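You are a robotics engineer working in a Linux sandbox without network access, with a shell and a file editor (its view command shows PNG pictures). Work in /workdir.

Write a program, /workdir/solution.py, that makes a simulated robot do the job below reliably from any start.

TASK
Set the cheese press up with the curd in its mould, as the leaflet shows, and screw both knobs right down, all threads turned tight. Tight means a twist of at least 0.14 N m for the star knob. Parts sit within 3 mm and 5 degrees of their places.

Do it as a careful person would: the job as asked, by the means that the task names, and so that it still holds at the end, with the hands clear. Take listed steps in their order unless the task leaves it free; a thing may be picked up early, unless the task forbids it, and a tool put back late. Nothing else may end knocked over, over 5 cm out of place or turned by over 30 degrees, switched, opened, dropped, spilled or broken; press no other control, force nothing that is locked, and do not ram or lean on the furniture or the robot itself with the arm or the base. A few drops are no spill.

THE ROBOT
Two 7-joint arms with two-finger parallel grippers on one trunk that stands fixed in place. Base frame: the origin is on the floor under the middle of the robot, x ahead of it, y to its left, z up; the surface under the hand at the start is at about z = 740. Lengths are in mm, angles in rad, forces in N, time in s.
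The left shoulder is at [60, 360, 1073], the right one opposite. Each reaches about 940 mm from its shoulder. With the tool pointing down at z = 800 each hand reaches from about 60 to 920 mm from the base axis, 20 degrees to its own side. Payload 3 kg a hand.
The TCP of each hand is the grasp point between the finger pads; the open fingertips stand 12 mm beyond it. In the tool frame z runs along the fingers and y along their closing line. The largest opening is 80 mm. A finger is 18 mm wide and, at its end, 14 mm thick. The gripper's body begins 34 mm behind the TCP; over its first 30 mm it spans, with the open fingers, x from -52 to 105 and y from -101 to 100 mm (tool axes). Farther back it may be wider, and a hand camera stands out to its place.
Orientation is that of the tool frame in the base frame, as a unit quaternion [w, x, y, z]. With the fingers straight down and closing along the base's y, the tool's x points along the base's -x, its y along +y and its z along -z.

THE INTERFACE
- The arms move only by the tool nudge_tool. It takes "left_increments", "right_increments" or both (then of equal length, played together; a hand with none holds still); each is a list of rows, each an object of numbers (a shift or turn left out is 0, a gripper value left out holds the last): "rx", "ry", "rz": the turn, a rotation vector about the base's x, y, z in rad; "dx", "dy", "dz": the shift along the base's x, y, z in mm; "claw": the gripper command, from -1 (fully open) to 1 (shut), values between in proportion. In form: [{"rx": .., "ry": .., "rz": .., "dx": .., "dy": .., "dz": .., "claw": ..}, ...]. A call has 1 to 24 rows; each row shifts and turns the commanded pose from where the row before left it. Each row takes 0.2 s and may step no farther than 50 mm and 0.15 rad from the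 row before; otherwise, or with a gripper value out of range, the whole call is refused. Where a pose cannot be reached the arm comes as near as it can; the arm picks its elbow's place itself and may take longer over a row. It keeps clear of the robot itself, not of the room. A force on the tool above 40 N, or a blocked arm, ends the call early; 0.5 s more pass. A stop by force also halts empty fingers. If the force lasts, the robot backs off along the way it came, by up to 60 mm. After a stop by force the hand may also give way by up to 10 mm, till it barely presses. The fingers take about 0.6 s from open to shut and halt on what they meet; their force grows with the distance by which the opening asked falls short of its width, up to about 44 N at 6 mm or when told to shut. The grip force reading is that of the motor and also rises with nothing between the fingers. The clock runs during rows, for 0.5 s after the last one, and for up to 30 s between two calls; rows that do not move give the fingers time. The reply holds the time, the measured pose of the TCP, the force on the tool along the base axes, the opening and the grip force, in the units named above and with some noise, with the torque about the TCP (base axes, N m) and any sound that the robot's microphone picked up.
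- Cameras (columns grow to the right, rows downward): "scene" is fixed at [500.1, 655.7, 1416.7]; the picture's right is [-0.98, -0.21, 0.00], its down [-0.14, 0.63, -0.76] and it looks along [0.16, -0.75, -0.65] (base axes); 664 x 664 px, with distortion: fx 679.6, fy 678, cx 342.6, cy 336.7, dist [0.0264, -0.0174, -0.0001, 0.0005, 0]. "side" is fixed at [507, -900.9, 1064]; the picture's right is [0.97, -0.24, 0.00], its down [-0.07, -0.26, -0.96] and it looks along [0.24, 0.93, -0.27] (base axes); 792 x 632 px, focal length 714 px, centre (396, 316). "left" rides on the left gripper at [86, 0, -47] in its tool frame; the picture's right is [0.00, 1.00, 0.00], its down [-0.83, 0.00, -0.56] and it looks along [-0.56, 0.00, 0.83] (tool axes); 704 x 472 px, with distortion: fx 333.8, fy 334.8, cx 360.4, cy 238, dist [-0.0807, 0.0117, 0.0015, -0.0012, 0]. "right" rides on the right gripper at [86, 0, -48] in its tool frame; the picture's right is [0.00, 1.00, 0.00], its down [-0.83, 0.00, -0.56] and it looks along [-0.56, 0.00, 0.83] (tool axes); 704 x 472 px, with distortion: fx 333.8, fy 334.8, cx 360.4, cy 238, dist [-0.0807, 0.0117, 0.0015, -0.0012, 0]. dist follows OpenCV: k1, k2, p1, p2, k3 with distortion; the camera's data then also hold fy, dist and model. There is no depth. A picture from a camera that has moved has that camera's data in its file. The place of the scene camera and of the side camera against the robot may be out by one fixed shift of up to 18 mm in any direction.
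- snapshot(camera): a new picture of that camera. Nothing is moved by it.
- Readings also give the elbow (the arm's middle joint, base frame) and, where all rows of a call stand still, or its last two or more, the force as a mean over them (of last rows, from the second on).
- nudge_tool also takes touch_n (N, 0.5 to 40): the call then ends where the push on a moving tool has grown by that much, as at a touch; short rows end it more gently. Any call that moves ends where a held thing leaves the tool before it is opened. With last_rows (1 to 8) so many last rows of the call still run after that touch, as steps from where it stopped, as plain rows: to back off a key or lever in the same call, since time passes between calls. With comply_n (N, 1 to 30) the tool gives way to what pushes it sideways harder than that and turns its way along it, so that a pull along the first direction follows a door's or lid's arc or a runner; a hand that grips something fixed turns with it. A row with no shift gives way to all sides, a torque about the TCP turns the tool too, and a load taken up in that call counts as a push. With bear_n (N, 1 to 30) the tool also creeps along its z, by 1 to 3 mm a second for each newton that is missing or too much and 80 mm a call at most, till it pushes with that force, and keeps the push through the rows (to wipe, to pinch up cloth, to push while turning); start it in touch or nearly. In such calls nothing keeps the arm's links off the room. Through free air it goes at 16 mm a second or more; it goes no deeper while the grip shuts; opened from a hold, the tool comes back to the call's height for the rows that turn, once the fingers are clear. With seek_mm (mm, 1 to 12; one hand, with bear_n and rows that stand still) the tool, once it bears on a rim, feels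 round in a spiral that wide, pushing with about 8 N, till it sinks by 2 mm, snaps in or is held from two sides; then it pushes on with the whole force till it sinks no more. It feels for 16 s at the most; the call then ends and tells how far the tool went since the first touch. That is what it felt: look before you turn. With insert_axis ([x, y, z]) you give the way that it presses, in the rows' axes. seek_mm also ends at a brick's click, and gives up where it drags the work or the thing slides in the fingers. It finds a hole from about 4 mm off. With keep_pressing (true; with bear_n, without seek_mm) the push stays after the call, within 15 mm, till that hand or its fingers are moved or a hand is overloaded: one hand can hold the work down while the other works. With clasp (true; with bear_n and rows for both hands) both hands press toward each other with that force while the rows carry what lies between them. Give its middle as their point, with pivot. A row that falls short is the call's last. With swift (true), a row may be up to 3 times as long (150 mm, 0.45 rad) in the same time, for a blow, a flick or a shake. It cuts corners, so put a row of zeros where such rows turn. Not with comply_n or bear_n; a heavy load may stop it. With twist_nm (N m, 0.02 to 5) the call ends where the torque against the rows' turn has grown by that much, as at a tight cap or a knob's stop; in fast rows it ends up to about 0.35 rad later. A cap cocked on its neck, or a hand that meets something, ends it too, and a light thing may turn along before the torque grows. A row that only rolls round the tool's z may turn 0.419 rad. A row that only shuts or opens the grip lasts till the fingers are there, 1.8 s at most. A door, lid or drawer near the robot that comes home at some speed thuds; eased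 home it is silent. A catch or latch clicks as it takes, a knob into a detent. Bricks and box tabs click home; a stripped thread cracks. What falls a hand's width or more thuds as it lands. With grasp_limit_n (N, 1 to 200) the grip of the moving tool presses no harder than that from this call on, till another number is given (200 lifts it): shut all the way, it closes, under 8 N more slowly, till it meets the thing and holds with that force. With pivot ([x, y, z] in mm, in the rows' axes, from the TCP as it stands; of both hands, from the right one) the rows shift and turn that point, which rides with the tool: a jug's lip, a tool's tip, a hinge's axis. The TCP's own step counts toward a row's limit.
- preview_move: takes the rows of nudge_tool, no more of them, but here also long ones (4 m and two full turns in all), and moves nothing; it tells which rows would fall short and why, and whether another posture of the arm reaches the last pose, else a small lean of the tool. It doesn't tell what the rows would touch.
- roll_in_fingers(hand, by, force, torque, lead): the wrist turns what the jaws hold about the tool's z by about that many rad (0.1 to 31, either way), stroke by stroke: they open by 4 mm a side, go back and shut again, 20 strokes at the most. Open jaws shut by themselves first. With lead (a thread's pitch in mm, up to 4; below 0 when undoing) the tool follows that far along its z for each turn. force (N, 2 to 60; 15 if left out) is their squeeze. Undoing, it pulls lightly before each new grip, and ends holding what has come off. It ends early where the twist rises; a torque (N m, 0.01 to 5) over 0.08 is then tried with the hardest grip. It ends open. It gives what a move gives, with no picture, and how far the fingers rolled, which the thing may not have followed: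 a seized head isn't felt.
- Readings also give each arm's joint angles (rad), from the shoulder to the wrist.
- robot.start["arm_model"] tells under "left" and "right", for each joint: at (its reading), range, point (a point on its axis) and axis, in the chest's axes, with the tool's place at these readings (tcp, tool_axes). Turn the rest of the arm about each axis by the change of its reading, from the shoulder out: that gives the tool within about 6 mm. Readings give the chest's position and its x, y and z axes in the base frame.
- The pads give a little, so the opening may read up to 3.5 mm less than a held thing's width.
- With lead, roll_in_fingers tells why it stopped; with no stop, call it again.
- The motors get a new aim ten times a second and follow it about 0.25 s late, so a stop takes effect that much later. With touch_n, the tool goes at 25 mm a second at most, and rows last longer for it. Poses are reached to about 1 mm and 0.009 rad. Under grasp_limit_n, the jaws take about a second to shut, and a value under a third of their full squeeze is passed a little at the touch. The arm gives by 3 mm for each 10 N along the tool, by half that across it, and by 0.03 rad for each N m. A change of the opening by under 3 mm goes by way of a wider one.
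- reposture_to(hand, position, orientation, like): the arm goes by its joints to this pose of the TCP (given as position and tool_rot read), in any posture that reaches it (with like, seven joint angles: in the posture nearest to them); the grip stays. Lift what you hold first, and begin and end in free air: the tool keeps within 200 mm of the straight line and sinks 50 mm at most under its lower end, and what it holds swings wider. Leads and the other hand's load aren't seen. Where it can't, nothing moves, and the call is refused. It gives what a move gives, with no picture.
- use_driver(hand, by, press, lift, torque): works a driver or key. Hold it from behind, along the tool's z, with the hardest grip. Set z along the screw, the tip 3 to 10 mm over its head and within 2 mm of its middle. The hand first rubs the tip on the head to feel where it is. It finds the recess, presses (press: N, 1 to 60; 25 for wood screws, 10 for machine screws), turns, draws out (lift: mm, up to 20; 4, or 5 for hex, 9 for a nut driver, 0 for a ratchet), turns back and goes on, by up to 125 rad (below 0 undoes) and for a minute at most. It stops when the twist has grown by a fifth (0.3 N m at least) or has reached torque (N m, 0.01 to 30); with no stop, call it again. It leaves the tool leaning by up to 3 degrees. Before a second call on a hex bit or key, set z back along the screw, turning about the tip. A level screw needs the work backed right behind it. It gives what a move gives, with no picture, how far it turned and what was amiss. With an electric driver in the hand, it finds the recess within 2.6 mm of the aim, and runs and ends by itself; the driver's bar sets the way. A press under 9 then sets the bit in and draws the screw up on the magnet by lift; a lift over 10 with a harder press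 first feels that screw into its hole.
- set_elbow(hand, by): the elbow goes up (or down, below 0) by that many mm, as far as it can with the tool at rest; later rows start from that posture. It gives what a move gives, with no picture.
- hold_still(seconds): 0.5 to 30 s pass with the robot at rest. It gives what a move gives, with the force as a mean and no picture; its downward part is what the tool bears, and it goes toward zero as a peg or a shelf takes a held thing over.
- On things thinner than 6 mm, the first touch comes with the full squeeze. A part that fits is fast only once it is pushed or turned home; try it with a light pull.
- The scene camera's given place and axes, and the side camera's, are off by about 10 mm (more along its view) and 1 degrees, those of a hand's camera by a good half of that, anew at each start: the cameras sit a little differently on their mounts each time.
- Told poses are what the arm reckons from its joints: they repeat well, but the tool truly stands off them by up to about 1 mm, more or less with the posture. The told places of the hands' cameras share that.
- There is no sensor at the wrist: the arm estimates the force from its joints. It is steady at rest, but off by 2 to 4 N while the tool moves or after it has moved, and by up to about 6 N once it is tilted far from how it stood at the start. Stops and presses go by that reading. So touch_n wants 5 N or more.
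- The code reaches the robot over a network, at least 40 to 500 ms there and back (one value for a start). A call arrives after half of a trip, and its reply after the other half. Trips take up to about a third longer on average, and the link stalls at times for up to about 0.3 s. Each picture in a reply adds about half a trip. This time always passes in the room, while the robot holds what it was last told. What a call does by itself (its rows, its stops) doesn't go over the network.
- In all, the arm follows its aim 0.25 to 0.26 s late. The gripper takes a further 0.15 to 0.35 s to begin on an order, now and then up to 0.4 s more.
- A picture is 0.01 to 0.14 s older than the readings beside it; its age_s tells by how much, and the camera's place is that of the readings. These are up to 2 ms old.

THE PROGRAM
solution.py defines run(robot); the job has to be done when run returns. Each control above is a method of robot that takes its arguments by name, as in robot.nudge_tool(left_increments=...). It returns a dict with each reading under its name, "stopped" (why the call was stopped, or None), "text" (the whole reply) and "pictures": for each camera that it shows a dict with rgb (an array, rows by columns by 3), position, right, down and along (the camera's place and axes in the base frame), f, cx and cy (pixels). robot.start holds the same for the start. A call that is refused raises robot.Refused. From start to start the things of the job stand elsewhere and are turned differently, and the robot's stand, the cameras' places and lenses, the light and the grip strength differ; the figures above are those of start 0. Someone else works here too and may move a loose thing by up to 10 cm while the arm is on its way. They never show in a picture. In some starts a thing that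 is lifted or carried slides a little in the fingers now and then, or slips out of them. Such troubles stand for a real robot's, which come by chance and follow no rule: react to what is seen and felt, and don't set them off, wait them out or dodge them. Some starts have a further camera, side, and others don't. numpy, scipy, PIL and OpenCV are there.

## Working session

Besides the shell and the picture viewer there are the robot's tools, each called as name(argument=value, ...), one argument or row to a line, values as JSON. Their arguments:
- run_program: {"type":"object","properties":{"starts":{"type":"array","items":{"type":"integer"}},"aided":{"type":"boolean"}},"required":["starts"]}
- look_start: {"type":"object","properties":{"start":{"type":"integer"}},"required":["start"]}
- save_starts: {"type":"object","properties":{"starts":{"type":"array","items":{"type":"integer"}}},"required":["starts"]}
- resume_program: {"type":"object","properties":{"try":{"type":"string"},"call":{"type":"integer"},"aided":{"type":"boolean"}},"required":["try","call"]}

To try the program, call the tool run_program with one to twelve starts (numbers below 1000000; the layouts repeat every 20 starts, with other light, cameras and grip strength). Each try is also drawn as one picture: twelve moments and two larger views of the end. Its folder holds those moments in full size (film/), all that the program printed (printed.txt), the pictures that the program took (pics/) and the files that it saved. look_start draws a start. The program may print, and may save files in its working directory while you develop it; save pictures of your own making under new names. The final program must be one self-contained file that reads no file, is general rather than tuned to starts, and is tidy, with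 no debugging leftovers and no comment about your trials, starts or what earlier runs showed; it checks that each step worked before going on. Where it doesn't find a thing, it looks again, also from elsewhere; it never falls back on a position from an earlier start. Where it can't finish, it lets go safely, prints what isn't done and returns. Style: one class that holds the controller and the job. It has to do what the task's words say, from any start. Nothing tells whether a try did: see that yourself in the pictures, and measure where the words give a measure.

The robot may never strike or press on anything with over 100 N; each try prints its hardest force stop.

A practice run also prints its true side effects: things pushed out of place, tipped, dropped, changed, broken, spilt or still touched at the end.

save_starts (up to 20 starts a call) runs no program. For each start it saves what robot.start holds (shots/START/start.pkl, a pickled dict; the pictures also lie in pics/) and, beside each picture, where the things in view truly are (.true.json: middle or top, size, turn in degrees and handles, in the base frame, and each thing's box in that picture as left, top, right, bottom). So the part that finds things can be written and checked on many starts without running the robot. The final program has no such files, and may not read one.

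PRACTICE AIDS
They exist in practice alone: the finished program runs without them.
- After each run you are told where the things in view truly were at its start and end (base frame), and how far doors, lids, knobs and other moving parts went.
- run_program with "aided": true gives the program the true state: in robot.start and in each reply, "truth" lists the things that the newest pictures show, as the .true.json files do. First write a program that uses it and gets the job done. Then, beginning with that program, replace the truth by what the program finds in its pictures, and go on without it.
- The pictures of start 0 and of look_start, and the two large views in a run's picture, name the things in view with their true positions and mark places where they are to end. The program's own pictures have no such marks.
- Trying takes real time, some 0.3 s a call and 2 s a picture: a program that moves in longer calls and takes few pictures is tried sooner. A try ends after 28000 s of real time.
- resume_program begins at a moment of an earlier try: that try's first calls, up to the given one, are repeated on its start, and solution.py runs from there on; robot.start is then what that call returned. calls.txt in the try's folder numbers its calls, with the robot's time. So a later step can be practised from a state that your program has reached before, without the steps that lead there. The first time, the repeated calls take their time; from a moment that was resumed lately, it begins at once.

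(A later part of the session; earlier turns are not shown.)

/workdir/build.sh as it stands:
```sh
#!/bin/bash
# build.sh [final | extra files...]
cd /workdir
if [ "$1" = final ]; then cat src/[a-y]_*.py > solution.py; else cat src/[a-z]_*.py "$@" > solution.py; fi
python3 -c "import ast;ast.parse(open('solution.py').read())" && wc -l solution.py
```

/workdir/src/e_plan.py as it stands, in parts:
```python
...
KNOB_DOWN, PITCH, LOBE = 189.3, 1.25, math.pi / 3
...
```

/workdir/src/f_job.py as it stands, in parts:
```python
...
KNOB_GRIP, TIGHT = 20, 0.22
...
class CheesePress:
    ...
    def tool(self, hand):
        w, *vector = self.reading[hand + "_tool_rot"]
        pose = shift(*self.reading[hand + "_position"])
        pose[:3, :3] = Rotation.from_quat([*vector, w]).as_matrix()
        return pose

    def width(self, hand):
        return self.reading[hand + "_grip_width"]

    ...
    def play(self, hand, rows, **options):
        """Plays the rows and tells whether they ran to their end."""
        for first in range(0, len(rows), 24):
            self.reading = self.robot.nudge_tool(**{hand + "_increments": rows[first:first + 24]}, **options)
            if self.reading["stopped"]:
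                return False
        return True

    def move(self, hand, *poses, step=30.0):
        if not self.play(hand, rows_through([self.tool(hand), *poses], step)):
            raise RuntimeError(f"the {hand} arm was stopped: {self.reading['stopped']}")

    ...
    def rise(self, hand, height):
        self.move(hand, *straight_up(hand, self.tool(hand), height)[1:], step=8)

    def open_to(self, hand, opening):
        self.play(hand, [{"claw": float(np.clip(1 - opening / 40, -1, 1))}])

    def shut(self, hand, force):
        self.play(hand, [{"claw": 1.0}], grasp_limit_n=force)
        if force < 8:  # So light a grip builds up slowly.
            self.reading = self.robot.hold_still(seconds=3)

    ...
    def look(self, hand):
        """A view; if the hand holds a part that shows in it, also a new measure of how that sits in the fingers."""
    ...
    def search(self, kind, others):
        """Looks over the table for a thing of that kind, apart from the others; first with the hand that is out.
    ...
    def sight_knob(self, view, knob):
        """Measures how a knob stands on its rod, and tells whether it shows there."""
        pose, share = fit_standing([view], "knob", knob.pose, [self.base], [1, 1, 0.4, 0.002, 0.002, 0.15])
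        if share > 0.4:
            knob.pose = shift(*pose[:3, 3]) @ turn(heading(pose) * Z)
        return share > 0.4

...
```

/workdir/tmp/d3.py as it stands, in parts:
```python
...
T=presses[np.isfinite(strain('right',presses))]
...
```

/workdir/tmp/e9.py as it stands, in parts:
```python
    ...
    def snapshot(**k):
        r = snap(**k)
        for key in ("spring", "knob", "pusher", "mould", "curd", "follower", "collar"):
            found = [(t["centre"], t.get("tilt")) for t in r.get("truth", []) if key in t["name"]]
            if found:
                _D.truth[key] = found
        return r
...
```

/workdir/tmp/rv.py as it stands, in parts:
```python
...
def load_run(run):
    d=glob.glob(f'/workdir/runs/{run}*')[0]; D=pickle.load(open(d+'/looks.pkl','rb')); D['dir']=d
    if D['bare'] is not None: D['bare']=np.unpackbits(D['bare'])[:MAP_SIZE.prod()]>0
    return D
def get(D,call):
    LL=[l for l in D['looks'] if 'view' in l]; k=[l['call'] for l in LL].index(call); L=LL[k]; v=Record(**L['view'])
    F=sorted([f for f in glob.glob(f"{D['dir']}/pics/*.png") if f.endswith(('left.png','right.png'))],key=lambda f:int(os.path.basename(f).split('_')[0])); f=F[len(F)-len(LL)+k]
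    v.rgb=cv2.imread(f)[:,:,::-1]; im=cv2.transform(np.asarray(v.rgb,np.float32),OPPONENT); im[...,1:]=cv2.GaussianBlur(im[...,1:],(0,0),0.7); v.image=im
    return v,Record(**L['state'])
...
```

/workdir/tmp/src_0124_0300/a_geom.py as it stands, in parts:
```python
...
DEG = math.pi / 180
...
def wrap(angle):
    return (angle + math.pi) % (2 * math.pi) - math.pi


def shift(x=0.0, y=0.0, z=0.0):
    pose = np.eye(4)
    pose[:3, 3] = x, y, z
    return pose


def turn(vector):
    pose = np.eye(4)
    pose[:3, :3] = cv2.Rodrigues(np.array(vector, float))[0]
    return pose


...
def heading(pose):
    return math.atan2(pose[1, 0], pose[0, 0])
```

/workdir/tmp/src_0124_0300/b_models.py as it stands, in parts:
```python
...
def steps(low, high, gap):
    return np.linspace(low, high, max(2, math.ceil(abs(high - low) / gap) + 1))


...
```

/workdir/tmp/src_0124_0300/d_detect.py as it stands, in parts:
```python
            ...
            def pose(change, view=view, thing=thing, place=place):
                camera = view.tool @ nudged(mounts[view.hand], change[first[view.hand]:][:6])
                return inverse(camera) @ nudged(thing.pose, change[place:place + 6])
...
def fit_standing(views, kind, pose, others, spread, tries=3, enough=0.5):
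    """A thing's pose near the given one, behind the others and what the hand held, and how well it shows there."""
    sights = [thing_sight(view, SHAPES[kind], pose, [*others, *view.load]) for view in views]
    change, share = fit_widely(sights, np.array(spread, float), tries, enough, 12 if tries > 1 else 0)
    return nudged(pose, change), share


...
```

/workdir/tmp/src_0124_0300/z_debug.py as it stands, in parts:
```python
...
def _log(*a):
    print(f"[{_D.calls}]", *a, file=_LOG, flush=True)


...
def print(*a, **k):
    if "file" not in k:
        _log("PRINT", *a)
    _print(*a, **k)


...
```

```bash
cd /workdir; python3 - <<'E'
import glob,re
for f in sorted(glob.glob('runs/018_start*/log.txt')+glob.glob('runs/014_start*/log.txt')):
    L=open(f).read().split('\n'); out=[]; pend=None; free=[]
    for i,l in enumerate(L):
        if 'screw_down' in l: out.append('\n  ')
        m=re.search(r"stroke (\d+) \[([^\]]*)\] F \[([^\]]*)\] T \[([^\]]*)\] w ([\d.]+)",l)
        if m: w=float(m.group(5))
        m=re.search(r"stroked \[\s*([-\d.]+)\s+([\d.]+)\s*\].*knob \[([^\]]*)\]",l)
        if m: pend=(float(m.group(1)),float(m.group(2)),float(m.group(3).split()[2])-929.3)
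        m=re.search(r"fit_standing knob n\d ([\d.]+) \[([^\]]*)\]\[([^\]]*)\]",l)
        if m and pend:
            h=float(m.group(3).split()[2])
            if pend[1]: out.append(f"*{pend[0]*57.3:.0f}/{h:+.0f}(w{w} z{pend[2]:.1f})")
            else: free.append(h)
            pend=None
    if out:
        import numpy as np
        print(f.split('/')[1],'free',np.round(np.percentile(free,[0,50,100])),' '.join(out))
E
```

```text
014_start61 free [-1. -0.  0.] 
   *44/-0(w34.6 z-0.1) *2/+3(w34.6 z-0.2) 
   *41/-0(w34.6 z-0.2) *3/+0(w34.6 z0.1)
014_start62 free [-23.  -0.  11.] 
   *18/+15(w33.4 z0.4) *18/+15(w33.4 z0.4) 
   *61/+14(w33.4 z0.1) *51/-7(w34.2 z0.1) *17/+16(w33.8 z0.2)
014_start64 free [-1.  0. 14.] 
   *2/+2(w34.4 z-0.8) *3/+10(w34.0 z-0.9) 
   *112/-4(w34.4 z-1.1) *5/+8(w34.2 z-1.2)
014_start66 free [-0.  0.  9.] 
   *18/+15(w33.7 z0.1) *18/+16(w33.7 z-0.1) 
   *28/+18(w33.8 z-0.2) *18/+18(w33.8 z-0.3)
014_start68 free [-1. -0.  1.] 
   *116/-0(w34.6 z0.0) *22/+17(w33.6 z-0.1) 
   *48/-0(w34.6 z-0.1) *4/+4(w34.6 z-0.4)
014_start71 free [-1. -0.  0.] 
   *53/-0(w34.6 z5.9) *56/-0(w34.6 z4.7) *65/+0(w34.6 z4.5) *14/+0(w34.6 z3.5) *59/-0(w34.6 z3.2) *59/-0(w34.6 z2.8) *90/+0(w34.6 z0.0) *18/+0(w34.6 z-0.1) 
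   *16/-0(w34.6 z5.2) *43/+0(w34.6 z3.2) *112/-0(w34.6 z0.2) *2/-0(w34.6 z-0.1)
014_start72 free [-16.  -0.   1.] 
   *24/+15(w33.5 z-0.3) *16/+16(w33.5 z-0.3) 
   *60/-28(w34.3 z-0.5) *19/+19(w33.9 z-0.5) *46/-14(w33.5 z-0.6) *45/-14(w33.5 z-0.7)
014_start74 free [-1. -0.  1.] 
   *5/+7(w34.1 z-0.2) *7/+7(w34.3 z-0.2) 
   *67/+15(w33.6 z-0.3) *9/+15(w33.6 z-0.2)
014_start76 free [-1.  0.  1.] 
   *25/+15(w33.5 z-0.1) *18/+15(w33.5 z-0.1) 
   *69/+0(w34.6 z4.5) *84/+0(w34.6 z3.2) *47/-0(w34.6 z1.4) *19/+0(w34.6 z1.1) *119/+0(w34.6 z0.4) *1/+2(w34.6 z0.3)
014_start78 free [-0. -0.  0.] 
   *107/-0(w34.6 z0.3) *11/+4(w34.5 z-0.2) 
   *70/+17(w33.8 z-0.2) *81/+21(w34.1 z-0.5) *18/+18(w33.9 z-0.2)
018_start80 free [-0. -0.  0.] 
   *69/-0(w34.6 z6.9) *98/-0(w34.6 z0.1) *9/+8(w34.3 z0.1) 
   *60/+0(w34.6 z7.0) *91/+0(w34.6 z6.4) *45/+0(w34.6 z2.9) *17/-0(w34.6 z0.5) *56/-0(w34.6 z0.3)
018_start85 free [-1. -0.  9.] 
   *5/+8(w34.3 z-0.9) *8/+7(w34.3 z-1.0) 
   *63/+15(w33.7 z-1.4) *18/+15(w33.7 z-1.6)
018_start87 free [-1.  0.  4.] 
   *20/+16(w33.7 z0.0) *17/+16(w33.7 z-0.1) 
   *56/-10(w34.0 z-1.0) *20/+19(w34.0 z-0.7)
018_start88 free [-0.  0.  0.] 
   *109/+2(w34.5 z0.1) *9/+4(w34.5 z0.3) 
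   *92/+0(w34.5 z5.5) *52/+2(w34.5 z-0.2) *29/+18(w34.2 z-0.3)
018_start90 free [-0.  0.  2.] 
   *89/+17(w34.0 z-1.4) *18/+18(w33.7 z-1.2) 
   *36/+0(w34.7 z2.8) *58/+0(w34.7 z1.5) *86/+15(w33.7 z0.3) *48/-12(w33.7 z0.1)
018_start93 free [-1. -0.  1.] 
   *61/+13(w33.5 z0.4) *19/+18(w33.8 z0.3) 
   *113/+0(w34.5 z0.1) *13/+12(w33.8 z0.1)
018_start94 free [-1.  0.  5.] 
   *29/-0(w34.5 z4.5) *10/-0(w34.5 z0.9) *13/+0(w34.5 z0.7) *2/+5(w34.5 z0.0) *2/+1(w34.5 z0.1) 
   *91/-0(w34.5 z4.8) *10/-0(w34.5 z2.0) *62/+3(w34.5 z0.2) *1/+1(w34.5 z0.1)
018_start95 free [-0. -0.  0.] 
   *119/+2(w34.5 z0.0) *5/+11(w33.7 z0.0) 
   *46/+0(w34.5 z7.4) *3/+5(w34.3 z0.1) *20/+15(w33.7 z0.1)
018_start97 free [-0. -0.  1.] 
   *50/+0(w34.4 z7.1) *98/+0(w34.4 z6.3) *104/+0(w34.4 z2.6) *52/+3(w34.4 z0.5) *2/+5(w34.2 z0.5) 
   *35/-0(w34.4 z7.7) *19/+0(w34.4 z3.9) *54/+0(w34.4 z2.5) *67/+0(w34.4 z1.3) *119/+0(w34.4 z0.5) *5/+8(w34.2 z0.7)
```

```bash
cd /workdir; cat tmp/e6.py; ls tmp/*.py | tr '\n' ' '; sed -n 810,823p runs/018_start80/calls.txt; grep -n "stroke " runs/018_start85/log.txt | sed -n '1,3p;18,24p;40,42p' | cut -c1-200
```

```text
def _main(job):
    global RODS
    job.survey()
    x = min(RODS, key=lambda x: carry(job.base.pose, (x, 0, 0))[0] + 0.3 * carry(job.base.pose, (x, 0, 0))[1])
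    if job.reading["left_position"][0] % 2 > 1:
        x = -x
    STEPS[:] = [("knob", x)]
    RODS = (x, x)
    for _ in range(8):
        if job.tightened:
            break
        job.attempt(job.next_leg)
    job.clear_away()
tmp/ba.py tmp/base.py tmp/c.py tmp/crop.py tmp/crop2.py tmp/curd.py tmp/d1.py tmp/d2.py tmp/d3.py tmp/d4.py tmp/d5.py tmp/d6.py tmp/det1.py tmp/det2.py tmp/det3.py tmp/det4.py tmp/det5.py tmp/det6.py tmp/det7.py tmp/dev.py tmp/diag.py tmp/diag2.py tmp/dims.py tmp/e1.py tmp/e2.py tmp/e3.py tmp/e4.py tmp/e5.py tmp/e6.py tmp/e7.py tmp/e8.py tmp/e9.py tmp/e_plan_overhang.py tmp/ebase.py tmp/ed.py tmp/f_job_old.py tmp/far.py tmp/fing.py tmp/fing2.py tmp/hang.py tmp/held.py tmp/l15.py tmp/l15b.py tmp/lay.py tmp/lay2.py tmp/mnt.py tmp/mont.py tmp/p1.py tmp/pk.py tmp/plan1.py tmp/q.py tmp/rand.py tmp/right1.py tmp/right2.py tmp/right3.py tmp/rv.py tmp/sim.py tmp/spr.py tmp/spr2.py tmp/spr3.py tmp/spr4.py tmp/surv.py tmp/t1.py tmp/top.py tmp/tray.py tmp/tray2.py tmp/z.py 810 1407.7 s nudge_tool
811 1409.1 s nudge_tool
812 1410.2 s nudge_tool
813 1411.1 s nudge_tool
814 1412.2 s hold_still
815 1412.4 s snapshot
816 1414.1 s nudge_tool
817 1416.9 s nudge_tool
818 1417.9 s nudge_tool
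819 1419.8 s nudge_tool
820 1420.9 s hold_still
821 1421.1 s snapshot
822 1422.2 s nudge_tool
823 1427.6 s nudge_tool
327:[460]       stroke 15 [631.8, -161.9, 951.5] F [-1.8, 0.6, 4.1] T [-0.07, -0.22, -0.01] w 34.3
331:[466]       stroke 15 [631.5, -162.3, 952.1] F [3.9, 0.2, 2.6] T [-0.1, 0.14, 0.02] w 34.7
335:[472]       stroke 15 [631.8, -162.2, 951.3] F [-0.9, -0.5, 3.5] T [-0.03, 0.08, -0.06] w 34.7
396:[564]       stroke 15 [631.6, -162.6, 944.6] F [-1.6, -4.2, 3.1] T [-0.23, -0.12, 0.09] w 34.0
401:[571]       stroke 17 [631.1, -161.8, 944.9] F [-0.9, 1.5, 2.0] T [-0.26, -0.04, 0.1] w 34.3
406:[578]       stroke 17 [631.0, -161.9, 945.2] F [3.3, 2.9, 1.1] T [-0.02, 0.18, -0.01] w 34.3
439:[621]       stroke 9 [759.6, -67.5, 952.1] F [-1.6, 0.2, 3.4] T [-0.07, -0.09, 0.08] w 34.7
443:[627]       stroke 15 [759.7, -67.6, 951.7] F [0.3, 1.1, 2.8] T [-0.23, 0.12, -0.02] w 34.3
447:[633]       stroke 15 [759.7, -67.6, 950.5] F [-4.2, -1.0, 3.2] T [-0.13, -0.09, -0.15] w 34.3
451:[640]       stroke 15 [760.3, -67.6, 950.6] F [-2.5, -0.2, 3.6] T [-0.21, 0.08, 0.03] w 34.7
516:[740]       stroke 17 [759.8, -66.2, 944.2] F [-0.5, 1.1, -0.5] T [-0.18, 0.0, -0.09] w 33.7
```

```bash
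cd /workdir; export OMP_NUM_THREADS=1; cat > tmp/t2.py <<'E'
from rv import *
for r in (80,85,87,88,90,93,94,95,97):
    D=load_run(f'018_start{r}'); L=[l for l in D['looks'] if 'view' in l]
    out=[]
    for n in (0,1):
        M=[l for l in L if len(l['state']['tightened'])==n and sum(t.kind=='knob' for t in l['state']['fitted'])==n+1]
        l=M[-4]; T=l['view']['tool']; out.append((l['call'],l['view']['hand'],round(math.degrees(math.acos(-T[2,2]))),M[-1]['call']))
    print(r,out)
E
python3 tmp/t2.py
```

```text
80 [(627, 'left', 0, 647), (803, 'left', 0, 821)]
85 [(562, 'right', 0, 582), (725, 'right', 0, 744)]
87 [(758, 'left', 0, 777), (934, 'right', 24, 954)]
88 [(635, 'right', 0, 653), (800, 'left', 0, 819)]
90 [(589, 'right', 12, 608), (805, 'left', 6, 824)]
93 [(719, 'left', 24, 738), (880, 'right', 0, 899)]
94 [(711, 'left', 12, 731), (902, 'left', 0, 921)]
95 [(610, 'right', 0, 629), (780, 'right', 0, 799)]
97 [(674, 'right', 0, 692), (847, 'right', 0, 865)]
```

```bash
cd /workdir; export OMP_NUM_THREADS=1; cat > tmp/mk10.py <<'E'
from rv import *
import base64,zlib
run,call=sys.argv[1],int(sys.argv[2])
D=load_run(run); L=[l for l in D['looks'] if 'view' in l and l['call']<=call][-1]
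blob=base64.b64encode(zlib.compress(pickle.dumps((L['view']['hand'],L['state'])))).decode()
open('tmp/e10.py','w').write('''

def _main(job):
    hand, state = pickle.loads(zlib.decompress(base64.b64decode("%s")))
    vars(job).update(state)
    knob = job.fitted[-1]
    job.open_to(hand, 48)

    def tz():
        job.reading = job.robot.hold_still(seconds=0.5)
        return job.reading[hand + "_ft_torque"][2]

    def see(tag):
        job.sight_knob(job.look(hand), knob)
        tr = [t for t in job.robot.snapshot(camera=hand).get("truth", []) if "knob" in str(t.get("name"))]
        _log("SEE", tag, f"h {heading(knob.pose) / DEG %% 60:.1f} z {knob.pose[2, 3]:.2f}", tr)

    def align():
        t = job.tool(hand)
        mis = (heading(knob.pose) - heading(t) + LOBE / 2) %% LOBE - LOBE / 2
        axis = shift(*knob.pose[:3, 3])
        job.move(hand, axis @ turn(mis * Z) @ inverse(axis) @ t)

    def go(sign, count, step, force=KNOB_GRIP):
        align()
        h0 = heading(job.tool(hand))
        job.shut(hand, force)
        out = [f"g{job.reading[hand + '_grip_force']} T0 {tz():.2f}"]
        for k in range(count):
            job.play(hand, [{"rz": sign * step * DEG}])
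            out.append(f"{wrap(heading(job.tool(hand)) - h0) / DEG:.1f}:{job.reading[hand + '_ft_torque'][2]:.2f}/{job.width(hand)}")
        knob.pose = knob.pose @ turn(wrap(heading(job.tool(hand)) - h0) * 0.6 * Z)
        job.open_to(hand, 48)
        _log("GO", sign, force, " ".join(out), f"open {tz():.2f}")
        best = max((fit_standing([v], "knob", knob.pose @ turn(a * DEG * Z), [job.base], [1, 1, 0.4, 0.002, 0.002, 0.15]) for v in [job.look(hand)] for a in (-20, 0, 20)), key=lambda e: e[1])
        knob.pose = shift(*best[0][:3, 3]) @ turn(heading(best[0]) * Z)
        see("after")

    best = max((fit_standing([v], "knob", knob.pose @ turn(a * DEG * Z), [job.base], [1, 1, 0.4, 0.002, 0.002, 0.15]) for v in [job.look(hand)] for a in (-20, 0, 20)), key=lambda e: e[1])
    knob.pose = shift(*best[0][:3, 3]) @ turn(heading(best[0]) * Z)
    see("start")
    t = job.tool(hand)
    axis = shift(*knob.pose[:3, 3])
    job.move(hand, *[axis @ turn(a * Z) @ inverse(axis) @ t for a in steps(0.1, LOBE, 0.14)])
    for _ in range(3):
        go(-1, 8, 2.5)
    for _ in range(3):
        go(1, 10, 1.5)
    for _ in range(3):
        go(-1, 12, 2.0)
    job.rise(hand, 60)
''' % blob)
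E
python3 tmp/mk10.py 018_start80 817 && ./build.sh tmp/e10.py
```

```text
2218 solution.py
```

resume_program(
  try="018_start80",
  call=818,
  aided=true,
)

```text
start 80: the program ran to its end; ended at 1586 s after 188 calls; force stops 0; side effects: none; picture: runs/019_start80/film.png
truly, at the start (base frame, mm): cheese press base middle [603.0, -19.0, 843.0], turned 90.0 degrees; whey tray middle [799.0, 290.0, 757.0], turned -92.0 degrees; cheese mould middle [858.0, 148.0, 780.0], turned 25.0 degrees; fresh curd middle [676.0, 321.0, 772.0], turned -92.0 degrees; cheese follower middle [568.0, 177.0, 754.0], turned -90.0 degrees; pusher block middle [797.0, 57.0, 757.0], turned -50.0 degrees; oak pressure bar middle [922.0, -325.0, 755.0], turned -175.0 degrees; red cross bar middle [785.0, -315.0, 754.0], turned -90.0 degrees; press spring middle [836.0, -440.0, 755.0], turned -116.0 degrees; brass collar middle [672.0, -203.0, 752.0], turned -93.0 degrees; press spring middle [565.0, -230.0, 755.0], turned 175.0 degrees; brass collar middle [718.0, -263.0, 752.0], turned 156.0 degrees; star knob middle [570.0, -176.0, 749.0], turned -163.0 degrees; star knob middle [611.0, -274.0, 750.0], turned 174.0 degrees; cheese mould board middle [749.0, 237.0, 744.0], turned -92.0 degrees; press spring board middle [750.0, -315.0, 750.0], turned -90.0 degrees
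truly, at the end (base frame, mm): cheese press base middle [603.0, -18.0, 843.0], turned 90.0 degrees; whey tray middle [614.0, -18.0, 773.0], turned 90.0 degrees; cheese mould middle [603.0, -18.0, 800.0], turned 145.0 degrees; fresh curd middle [603.0, -18.0, 792.0], turned -142.0 degrees; cheese follower middle [603.0, -17.0, 830.0], turned -131.0 degrees; pusher block middle [603.0, -17.0, 841.0], turned -30.0 degrees; oak pressure bar middle [603.0, -18.0, 868.0], turned 90.0 degrees; red cross bar middle [603.0, -19.0, 913.0], turned -90.0 degrees; press spring middle [603.0, 61.0, 892.0], turned 135.0 degrees; brass collar middle [603.0, -99.0, 923.0], turned 176.0 degrees; press spring middle [603.0, -98.0, 892.0], turned -155.0 degrees; brass collar middle [603.0, 61.0, 923.0], turned 157.0 degrees; star knob middle [603.0, -98.0, 939.0], turned -49.0 degrees; star knob middle [603.0, 62.0, 939.0], turned -160.0 degrees; cheese mould board middle [749.0, 237.0, 744.0], turned -92.0 degrees
```

```bash
cd /workdir; grep "SEE\|GO\|  ! " runs/019_start80/log.txt | cut -c1-420
```

```text
[6] SEE start h 17.0 z 929.41 [{'name': 'star knob', 'centre': [603.0, -98.0, 939.0], 'size': [35.0, 35.0, 19.0], 'yaw': -49.0, 'tilt': 0, 'foot_top_z': [929.0, 948.0]}, {'name': 'star knob', 'centre': [603.0, 62.0, 939.0], 'size': [35.0, 35.0, 19.0], 'yaw': -73.0, 'tilt': 0, 'foot_top_z': [930.0, 948.0]}]
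[20] GO -1 20 g19.4 T0 0.24 -2.2:0.32/34.6 -4.9:0.15/34.6 -7.2:0.15/34.6 -9.8:0.14/34.6 -12.3:0.24/34.6 -15.0:0.12/34.6 -17.3:0.24/34.6 -19.8:0.22/34.6 open 0.19
[25] SEE after h 57.3 z 929.25 [{'name': 'star knob', 'centre': [603.0, -98.0, 939.0], 'size': [35.0, 35.0, 19.0], 'yaw': -49.0, 'tilt': 0, 'foot_top_z': [929.0, 948.0]}, {'name': 'star knob', 'centre': [603.0, 62.0, 939.0], 'size': [35.0, 35.0, 19.0], 'yaw': -93.0, 'tilt': 0, 'foot_top_z': [930.0, 948.0]}]
[38] GO -1 20 g19.6 T0 0.18 -2.3:-0.02/34.6 -4.8:0.05/34.6 -7.5:0.02/34.6 -10.1:0.08/34.6 -12.4:0.03/34.6 -14.6:0.00/34.6 -17.4:-0.02/34.6 -19.9:-0.01/34.6 open -0.03
[43] SEE after h 37.4 z 929.24 [{'name': 'star knob', 'centre': [603.0, -98.0, 939.0], 'size': [35.0, 35.0, 19.0], 'yaw': -49.0, 'tilt': 0, 'foot_top_z': [929.0, 948.0]}, {'name': 'star knob', 'centre': [603.0, 62.0, 939.0], 'size': [35.0, 35.0, 19.0], 'yaw': -113.0, 'tilt': 0, 'foot_top_z': [929.0, 948.0]}]
[56] GO -1 20 g19.8 T0 0.02 -2.3:0.07/34.6 -5.0:0.04/34.6 -7.2:0.13/34.6 -9.8:-0.02/34.6 -12.3:0.07/34.6 -14.7:-0.07/34.6 -17.5:-0.02/34.6 -20.1:0.00/34.6 open -0.01
[61] SEE after h 17.4 z 929.20 [{'name': 'star knob', 'centre': [603.0, -98.0, 939.0], 'size': [35.0, 35.0, 19.0], 'yaw': -49.0, 'tilt': 0, 'foot_top_z': [929.0, 948.0]}, {'name': 'star knob', 'centre': [603.0, 62.0, 939.0], 'size': [35.0, 35.0, 19.0], 'yaw': -133.0, 'tilt': 0, 'foot_top_z': [929.0, 948.0]}]
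[76] GO 1 20 g19.7 T0 -0.06 1.5:-0.09/34.6 3.2:-0.03/34.6 4.7:0.08/34.6 6.2:0.14/34.6 7.5:0.11/34.6 9.5:0.13/34.6 10.9:0.04/34.6 12.2:0.03/34.6 13.9:0.02/34.6 15.3:0.08/34.6 open 0.09
[81] SEE after h 31.7 z 929.22 [{'name': 'star knob', 'centre': [603.0, -98.0, 939.0], 'size': [35.0, 35.0, 19.0], 'yaw': -49.0, 'tilt': 0, 'foot_top_z': [929.0, 948.0]}, {'name': 'star knob', 'centre': [603.0, 62.0, 939.0], 'size': [35.0, 35.0, 19.0], 'yaw': -118.0, 'tilt': 0, 'foot_top_z': [929.0, 948.0]}]
[96] GO 1 20 g20.0 T0 0.10 1.5:0.14/34.6 2.9:0.15/34.6 4.2:0.04/34.6 5.8:0.02/34.6 7.3:0.00/34.6 8.9:0.03/34.6 10.4:0.06/34.6 11.7:0.00/34.6 13.2:0.00/34.6 14.7:0.02/34.6 open 0.03
[101] SEE after h 46.7 z 929.31 [{'name': 'star knob', 'centre': [603.0, -98.0, 939.0], 'size': [35.0, 35.0, 19.0], 'yaw': -49.0, 'tilt': 0, 'foot_top_z': [929.0, 948.0]}, {'name': 'star knob', 'centre': [603.0, 62.0, 939.0], 'size': [35.0, 35.0, 19.0], 'yaw': -103.0, 'tilt': 0, 'foot_top_z': [930.0, 948.0]}]
[116] GO 1 20 g19.5 T0 0.03 1.8:0.11/34.6 3.3:0.04/34.6 4.8:-0.04/34.6 6.1:0.05/34.6 7.9:0.06/34.6 9.2:0.08/34.6 10.8:-0.04/34.6 12.2:-0.16/34.6 14.0:-0.10/34.6 15.3:-0.10/34.6 open -0.08
[121] SEE after h 1.4 z 929.31 [{'name': 'star knob', 'centre': [603.0, -98.0, 939.0], 'size': [35.0, 35.0, 19.0], 'yaw': -49.0, 'tilt': 0, 'foot_top_z': [929.0, 948.0]}, {'name': 'star knob', 'centre': [603.0, 62.0, 939.0], 'size': [35.0, 35.0, 19.0], 'yaw': -88.0, 'tilt': 0, 'foot_top_z': [930.0, 948.0]}]
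[138] GO -1 20 g19.3 T0 -0.09 -1.9:-0.05/34.6 -3.8:-0.07/34.6 -5.6:-0.12/34.6 -7.9:0.00/34.6 -9.9:-0.04/34.6 -11.7:-0.03/34.6 -13.9:-0.01/34.6 -16.0:-0.07/34.6 -17.7:-0.05/34.6 -19.7:-0.04/34.6 -22.0:0.08/34.6 -23.7:0.15/34.6 open 0.16
[143] SEE after h 37.8 z 929.24 [{'name': 'star knob', 'centre': [603.0, -98.0, 939.0], 'size': [35.0, 35.0, 19.0], 'yaw': -49.0, 'tilt': 0, 'foot_top_z': [929.0, 948.0]}, {'name': 'star knob', 'centre': [603.0, 62.0, 939.0], 'size': [35.0, 35.0, 19.0], 'yaw': -112.0, 'tilt': 0, 'foot_top_z': [930.0, 948.0]}]
[160] GO -1 20 g19.8 T0 0.16 -1.9:0.25/34.6 -3.9:0.28/34.6 -6.0:0.27/34.6 -7.8:0.21/34.6 -10.0:0.25/34.6 -11.7:0.20/34.6 -14.0:0.02/34.6 -15.7:-0.02/34.6 -17.9:-0.15/34.6 -19.8:-0.07/34.6 -21.7:-0.03/34.6 -24.0:-0.11/34.6 open -0.15
[165] SEE after h 13.9 z 929.30 [{'name': 'star knob', 'centre': [603.0, -98.0, 939.0], 'size': [35.0, 35.0, 19.0], 'yaw': -49.0, 'tilt': 0, 'foot_top_z': [929.0, 948.0]}, {'name': 'star knob', 'centre': [603.0, 62.0, 939.0], 'size': [35.0, 35.0, 19.0], 'yaw': -136.0, 'tilt': 0, 'foot_top_z': [929.0, 948.0]}]
[182] GO -1 20 g19.8 T0 -0.08 -2.1:0.10/34.6 -4.4:0.11/34.6 -6.4:0.17/34.6 -8.2:0.07/34.6 -10.3:0.07/34.6 -12.1:0.17/34.6 -14.0:0.23/34.6 -16.1:0.18/34.6 -18.1:0.10/34.6 -19.9:0.26/34.6 -22.1:0.32/34.6 -23.8:0.40/34.6 open 0.19
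[187] SEE after h 49.6 z 929.17 [{'name': 'star knob', 'centre': [603.0, -98.0, 939.0], 'size': [35.0, 35.0, 19.0], 'yaw': -49.0, 'tilt': 0, 'foot_top_z': [929.0, 948.0]}, {'name': 'star knob', 'centre': [603.0, 62.0, 939.0], 'size': [35.0, 35.0, 19.0], 'yaw': -160.0, 'tilt': 0, 'foot_top_z': [929.0, 948.0]}]
```

```bash
cd /workdir; export OMP_NUM_THREADS=1; python3 - <<'E'
s=open('tmp/mk10.py').read()
a=s.index('    def go(sign'); b=s.index("''' % blob")
s=s[:a]+'''    def measure(tag):
        best = max((fit_standing([v], "knob", knob.pose @ turn(a * DEG * Z), [job.base], [1, 1, 0.4, 0.002, 0.002, 0.15]) for v in [job.look(hand)] for a in (0, -20, 20)), key=lambda e: e[1])
        knob.pose = shift(*best[0][:3, 3]) @ turn(heading(best[0]) * Z)
        tr = [t["yaw"] for t in job.robot.snapshot(camera=hand).get("truth", []) if "knob" in str(t.get("name")) and t["centre"][1] > 0]
        _log("SEE", tag, f"h {heading(knob.pose) / DEG %% 60:.2f} z {knob.pose[2, 3]:.2f}", tr)
        return heading(knob.pose)

    def go(angle, force, **options):
        align()
        h0, k0 = heading(job.tool(hand)), heading(knob.pose)
        job.shut(hand, force)
        g, t0 = job.reading[hand + '_grip_force'], job.reading[hand + "_ft_torque"][2]
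        n = math.ceil(abs(angle) / 0.14)
        job.play(hand, [{"rz": angle / n}] * n, **options)
        t1, w, st = job.reading[hand + "_ft_torque"][2], job.width(hand), bool(job.reading["stopped"])
        d = wrap(heading(job.tool(hand)) - h0)
        job.open_to(hand, 48)
        t2 = job.reading[hand + "_ft_torque"][2]
        k1 = measure(f"F{force} g{g} {options} stop {st} hand {d / DEG:.1f} T {t0} {t1} {t2} load {t1 - (t0 + t2) / 2:.2f} w {w}")
        return abs((k1 - k0 - d + LOBE / 2) %% LOBE - LOBE / 2) > 0.06

    measure("start")
    t = job.tool(hand)
    axis = shift(*knob.pose[:3, 3])
    job.move(hand, *[axis @ turn(a * Z) @ inverse(axis) @ t for a in steps(0.1, 2 * LOBE, 0.14)])
    for _ in range(12):
        if go(-0.35, 9):
            break
    for force in (9, 9, 9, 12, 12, 12, 16, 16, 20, 20, 20, 20):
        go(-0.2, force)
    for _ in range(4):
        go(-1.0, 20, twist_nm=0.22)
    for force in (20, 20, 26, 26, 32, 32):
        go(-0.2, force)
    for force in (9, 9, 12, 12, 16, 16, 20, 20):
        go(0.1, force)
    job.rise(hand, 60)
'''+s[b:]
open('tmp/mk10.py','w').write(s)
E
python3 tmp/mk10.py 018_start80 817 && ./build.sh tmp/e10.py
```

```text
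2227 solution.py
```

resume_program(
  try="018_start80",
  call=818,
  aided=true,
)

```text
start 80: the program ran to its end; ended at 1669 s after 251 calls; force stops 0; side effects: none; picture: runs/020_start80/film.png
truly, at the start (base frame, mm): cheese press base middle [603.0, -19.0, 843.0], turned 90.0 degrees; whey tray middle [799.0, 290.0, 757.0], turned -92.0 degrees; cheese mould middle [858.0, 148.0, 780.0], turned 25.0 degrees; fresh curd middle [676.0, 321.0, 772.0], turned -92.0 degrees; cheese follower middle [568.0, 177.0, 754.0], turned -90.0 degrees; pusher block middle [797.0, 57.0, 757.0], turned -50.0 degrees; oak pressure bar middle [922.0, -325.0, 755.0], turned -175.0 degrees; red cross bar middle [785.0, -315.0, 754.0], turned -90.0 degrees; press spring middle [836.0, -440.0, 755.0], turned -116.0 degrees; brass collar middle [672.0, -203.0, 752.0], turned -93.0 degrees; press spring middle [565.0, -230.0, 755.0], turned 175.0 degrees; brass collar middle [718.0, -263.0, 752.0], turned 156.0 degrees; star knob middle [570.0, -176.0, 749.0], turned -163.0 degrees; star knob middle [611.0, -274.0, 750.0], turned 174.0 degrees; cheese mould board middle [749.0, 237.0, 744.0], turned -92.0 degrees; press spring board middle [750.0, -315.0, 750.0], turned -90.0 degrees
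truly, at the end (base frame, mm): cheese press base middle [603.0, -18.0, 843.0], turned 90.0 degrees; whey tray middle [614.0, -18.0, 773.0], turned 90.0 degrees; cheese mould middle [603.0, -17.0, 800.0], turned 145.0 degrees; cheese follower middle [602.0, -17.0, 830.0], turned -131.0 degrees; pusher block middle [602.0, -17.0, 841.0], turned -30.0 degrees; oak pressure bar middle [602.0, -18.0, 868.0], turned 90.0 degrees; red cross bar middle [603.0, -19.0, 913.0], turned -90.0 degrees; press spring middle [603.0, 62.0, 892.0], turned 134.0 degrees; brass collar middle [602.0, -98.0, 923.0], turned 176.0 degrees; press spring middle [603.0, -98.0, 892.0], turned -155.0 degrees; brass collar middle [602.0, 62.0, 923.0], turned 157.0 degrees; star knob middle [602.0, -98.0, 939.0], turned -50.0 degrees; star knob middle [603.0, 62.0, 939.0], turned -160.0 degrees; cheese mould board middle [749.0, 237.0, 744.0], turned -92.0 degrees
```

```bash
cd /workdir; grep "SEE\|Error\|error" runs/020_start80/log.txt | cut -c1-220
```

```text
[4] SEE start h 17.10 z 929.41 [-73.0]
[12] SEE F9 g11.9 {} stop False hand -20.3 T 0.27 0.14 0.11 load -0.05 w 34.6 h 56.60 z 929.45 [-93.0]
[19] SEE F9 g11.3 {} stop False hand -20.3 T 0.16 -0.03 -0.09 load -0.07 w 34.6 h 36.55 z 929.36 [-113.0]
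[26] SEE F9 g7.8 {} stop False hand -19.8 T -0.05 0.06 0.05 load 0.06 w 34.6 h 16.69 z 929.23 [-133.0]
[33] SEE F9 g11.8 {} stop False hand -20.3 T 0.0 0.05 -0.02 load 0.06 w 34.6 h 56.85 z 929.06 [-153.0]
[40] SEE F9 g11.5 {} stop False hand -20.1 T 0.03 -0.01 0.01 load -0.03 w 33.7 h 52.16 z 929.16 [-158.0]
[47] SEE F9 g11.9 {} stop False hand -11.4 T -0.01 0.09 0.11 load 0.04 w 34.0 h 52.15 z 929.12 [-158.0]
[54] SEE F9 g8.0 {} stop False hand -11.4 T -0.04 -0.08 -0.07 load -0.02 w 34.3 h 52.06 z 929.33 [-158.0]
[61] SEE F9 g9.0 {} stop False hand -11.7 T 0.04 0.1 0.09 load 0.04 w 34.3 h 51.86 z 929.33 [-158.0]
[68] SEE F12 g12.3 {} stop False hand -11.4 T -0.12 -0.01 -0.05 load 0.07 w 34.3 h 51.10 z 929.23 [-159.0]
[75] SEE F12 g12.1 {} stop False hand -11.8 T -0.13 0.05 -0.02 load 0.12 w 34.3 h 50.75 z 929.28 [-159.0]
[82] SEE F12 g12.1 {} stop False hand -11.7 T 0.05 0.03 0.02 load -0.01 w 34.3 h 50.34 z 929.28 [-160.0]
[89] SEE F16 g16.6 {} stop False hand -11.3 T 0.05 0.02 -0.03 load 0.01 w 34.3 h 47.52 z 929.33 [-162.0]
[96] SEE F16 g15.6 {} stop False hand -11.4 T -0.16 -0.13 -0.2 load 0.05 w 34.0 h 47.53 z 929.36 [-163.0]
[103] SEE F20 g19.7 {} stop False hand -11.0 T -0.1 0.08 -0.07 load 0.17 w 34.6 h 39.64 z 929.16 [-171.0]
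[110] SEE F20 g19.7 {} stop False hand -11.4 T -0.02 0.03 -0.02 load 0.05 w 34.0 h 39.57 z 929.17 [-171.0]
[117] SEE F20 g19.4 {} stop False hand -11.4 T -0.03 0.05 0.05 load 0.04 w 34.0 h 39.40 z 929.24 [-171.0]
[124] SEE F20 g18.7 {} stop False hand -11.5 T 0.17 0.0 -0.07 load -0.05 w 34.0 h 39.43 z 929.15 [-171.0]
[131] SEE F20 g20.0 {'twist_nm': 0.22} stop True hand -2.0 T 0.03 -0.08 0.09 load -0.14 w 34.3 h 44.22 z 929.39 [-166.0]
[138] SEE F20 g19.1 {'twist_nm': 0.22} stop True hand -19.1 T 0.07 -0.19 -0.03 load -0.21 w 33.7 h 40.23 z 929.35 [-170.0]
[145] SEE F20 g19.6 {'twist_nm': 0.22} stop True hand -3.5 T -0.07 -0.05 0.02 load -0.03 w 34.3 h 43.47 z 929.35 [-167.0]
[152] SEE F20 g20.2 {'twist_nm': 0.22} stop True hand -11.8 T 0.12 -0.27 0.01 load -0.34 w 34.0 h 42.18 z 929.39 [-168.0]
[159] SEE F20 g20.0 {} stop False hand -11.6 T 0.07 0.17 0.12 load 0.08 w 34.3 h 39.58 z 929.40 [-171.0]
[166] SEE F20 g19.3 {} stop False hand -11.6 T -0.03 -0.04 -0.12 load 0.03 w 34.0 h 39.43 z 929.43 [-171.0]
[173] SEE F26 g24.6 {} stop False hand -11.4 T -0.05 0.11 0.06 load 0.11 w 34.0 h 39.32 z 929.51 [-171.0]
[180] SEE F26 g24.3 {} stop False hand -11.4 T 0.05 -0.01 -0.07 load 0.00 w 34.0 h 39.21 z 929.44 [-171.0]
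[187] SEE F32 g31.8 {} stop False hand -11.4 T -0.05 -0.05 -0.11 load 0.03 w 33.7 h 39.52 z 929.18 [-171.0]
[194] SEE F32 g31.6 {} stop False hand -11.1 T -0.08 0.14 0.12 load 0.12 w 33.7 h 39.25 z 929.18 [-171.0]
[201] SEE F9 g11.3 {} stop False hand 5.4 T 0.0 -0.22 -0.14 load -0.15 w 34.6 h 39.09 z 929.21 [-171.0]
[208] SEE F9 g9.7 {} stop False hand 5.7 T -0.09 0.02 0.05 load 0.04 w 34.6 h 38.97 z 929.20 [-171.0]
[215] SEE F12 g8.9 {} stop False hand 5.7 T 0.08 -0.14 -0.08 load -0.14 w 34.6 h 39.02 z 929.44 [-171.0]
[222] SEE F12 g9.0 {} stop False hand 5.7 T -0.05 0.01 0.09 load -0.01 w 34.6 h 39.11 z 929.38 [-171.0]
[229] SEE F16 g16.0 {} stop False hand 5.7 T -0.06 -0.11 0.04 load -0.10 w 34.6 h 39.08 z 929.21 [-171.0]
[236] SEE F16 g15.6 {} stop False hand 5.8 T 0.01 -0.29 -0.24 load -0.17 w 34.6 h 39.00 z 929.19 [-171.0]
[243] SEE F20 g19.0 {} stop False hand 5.6 T 0.02 -0.11 0.14 load -0.19 w 34.6 h 44.59 z 929.21 [-165.0]
[250] SEE F20 g19.9 {} stop False hand 5.4 T 0.1 -0.26 -0.03 load -0.30 w 34.6 h 50.13 z 929.18 [-160.0]
```

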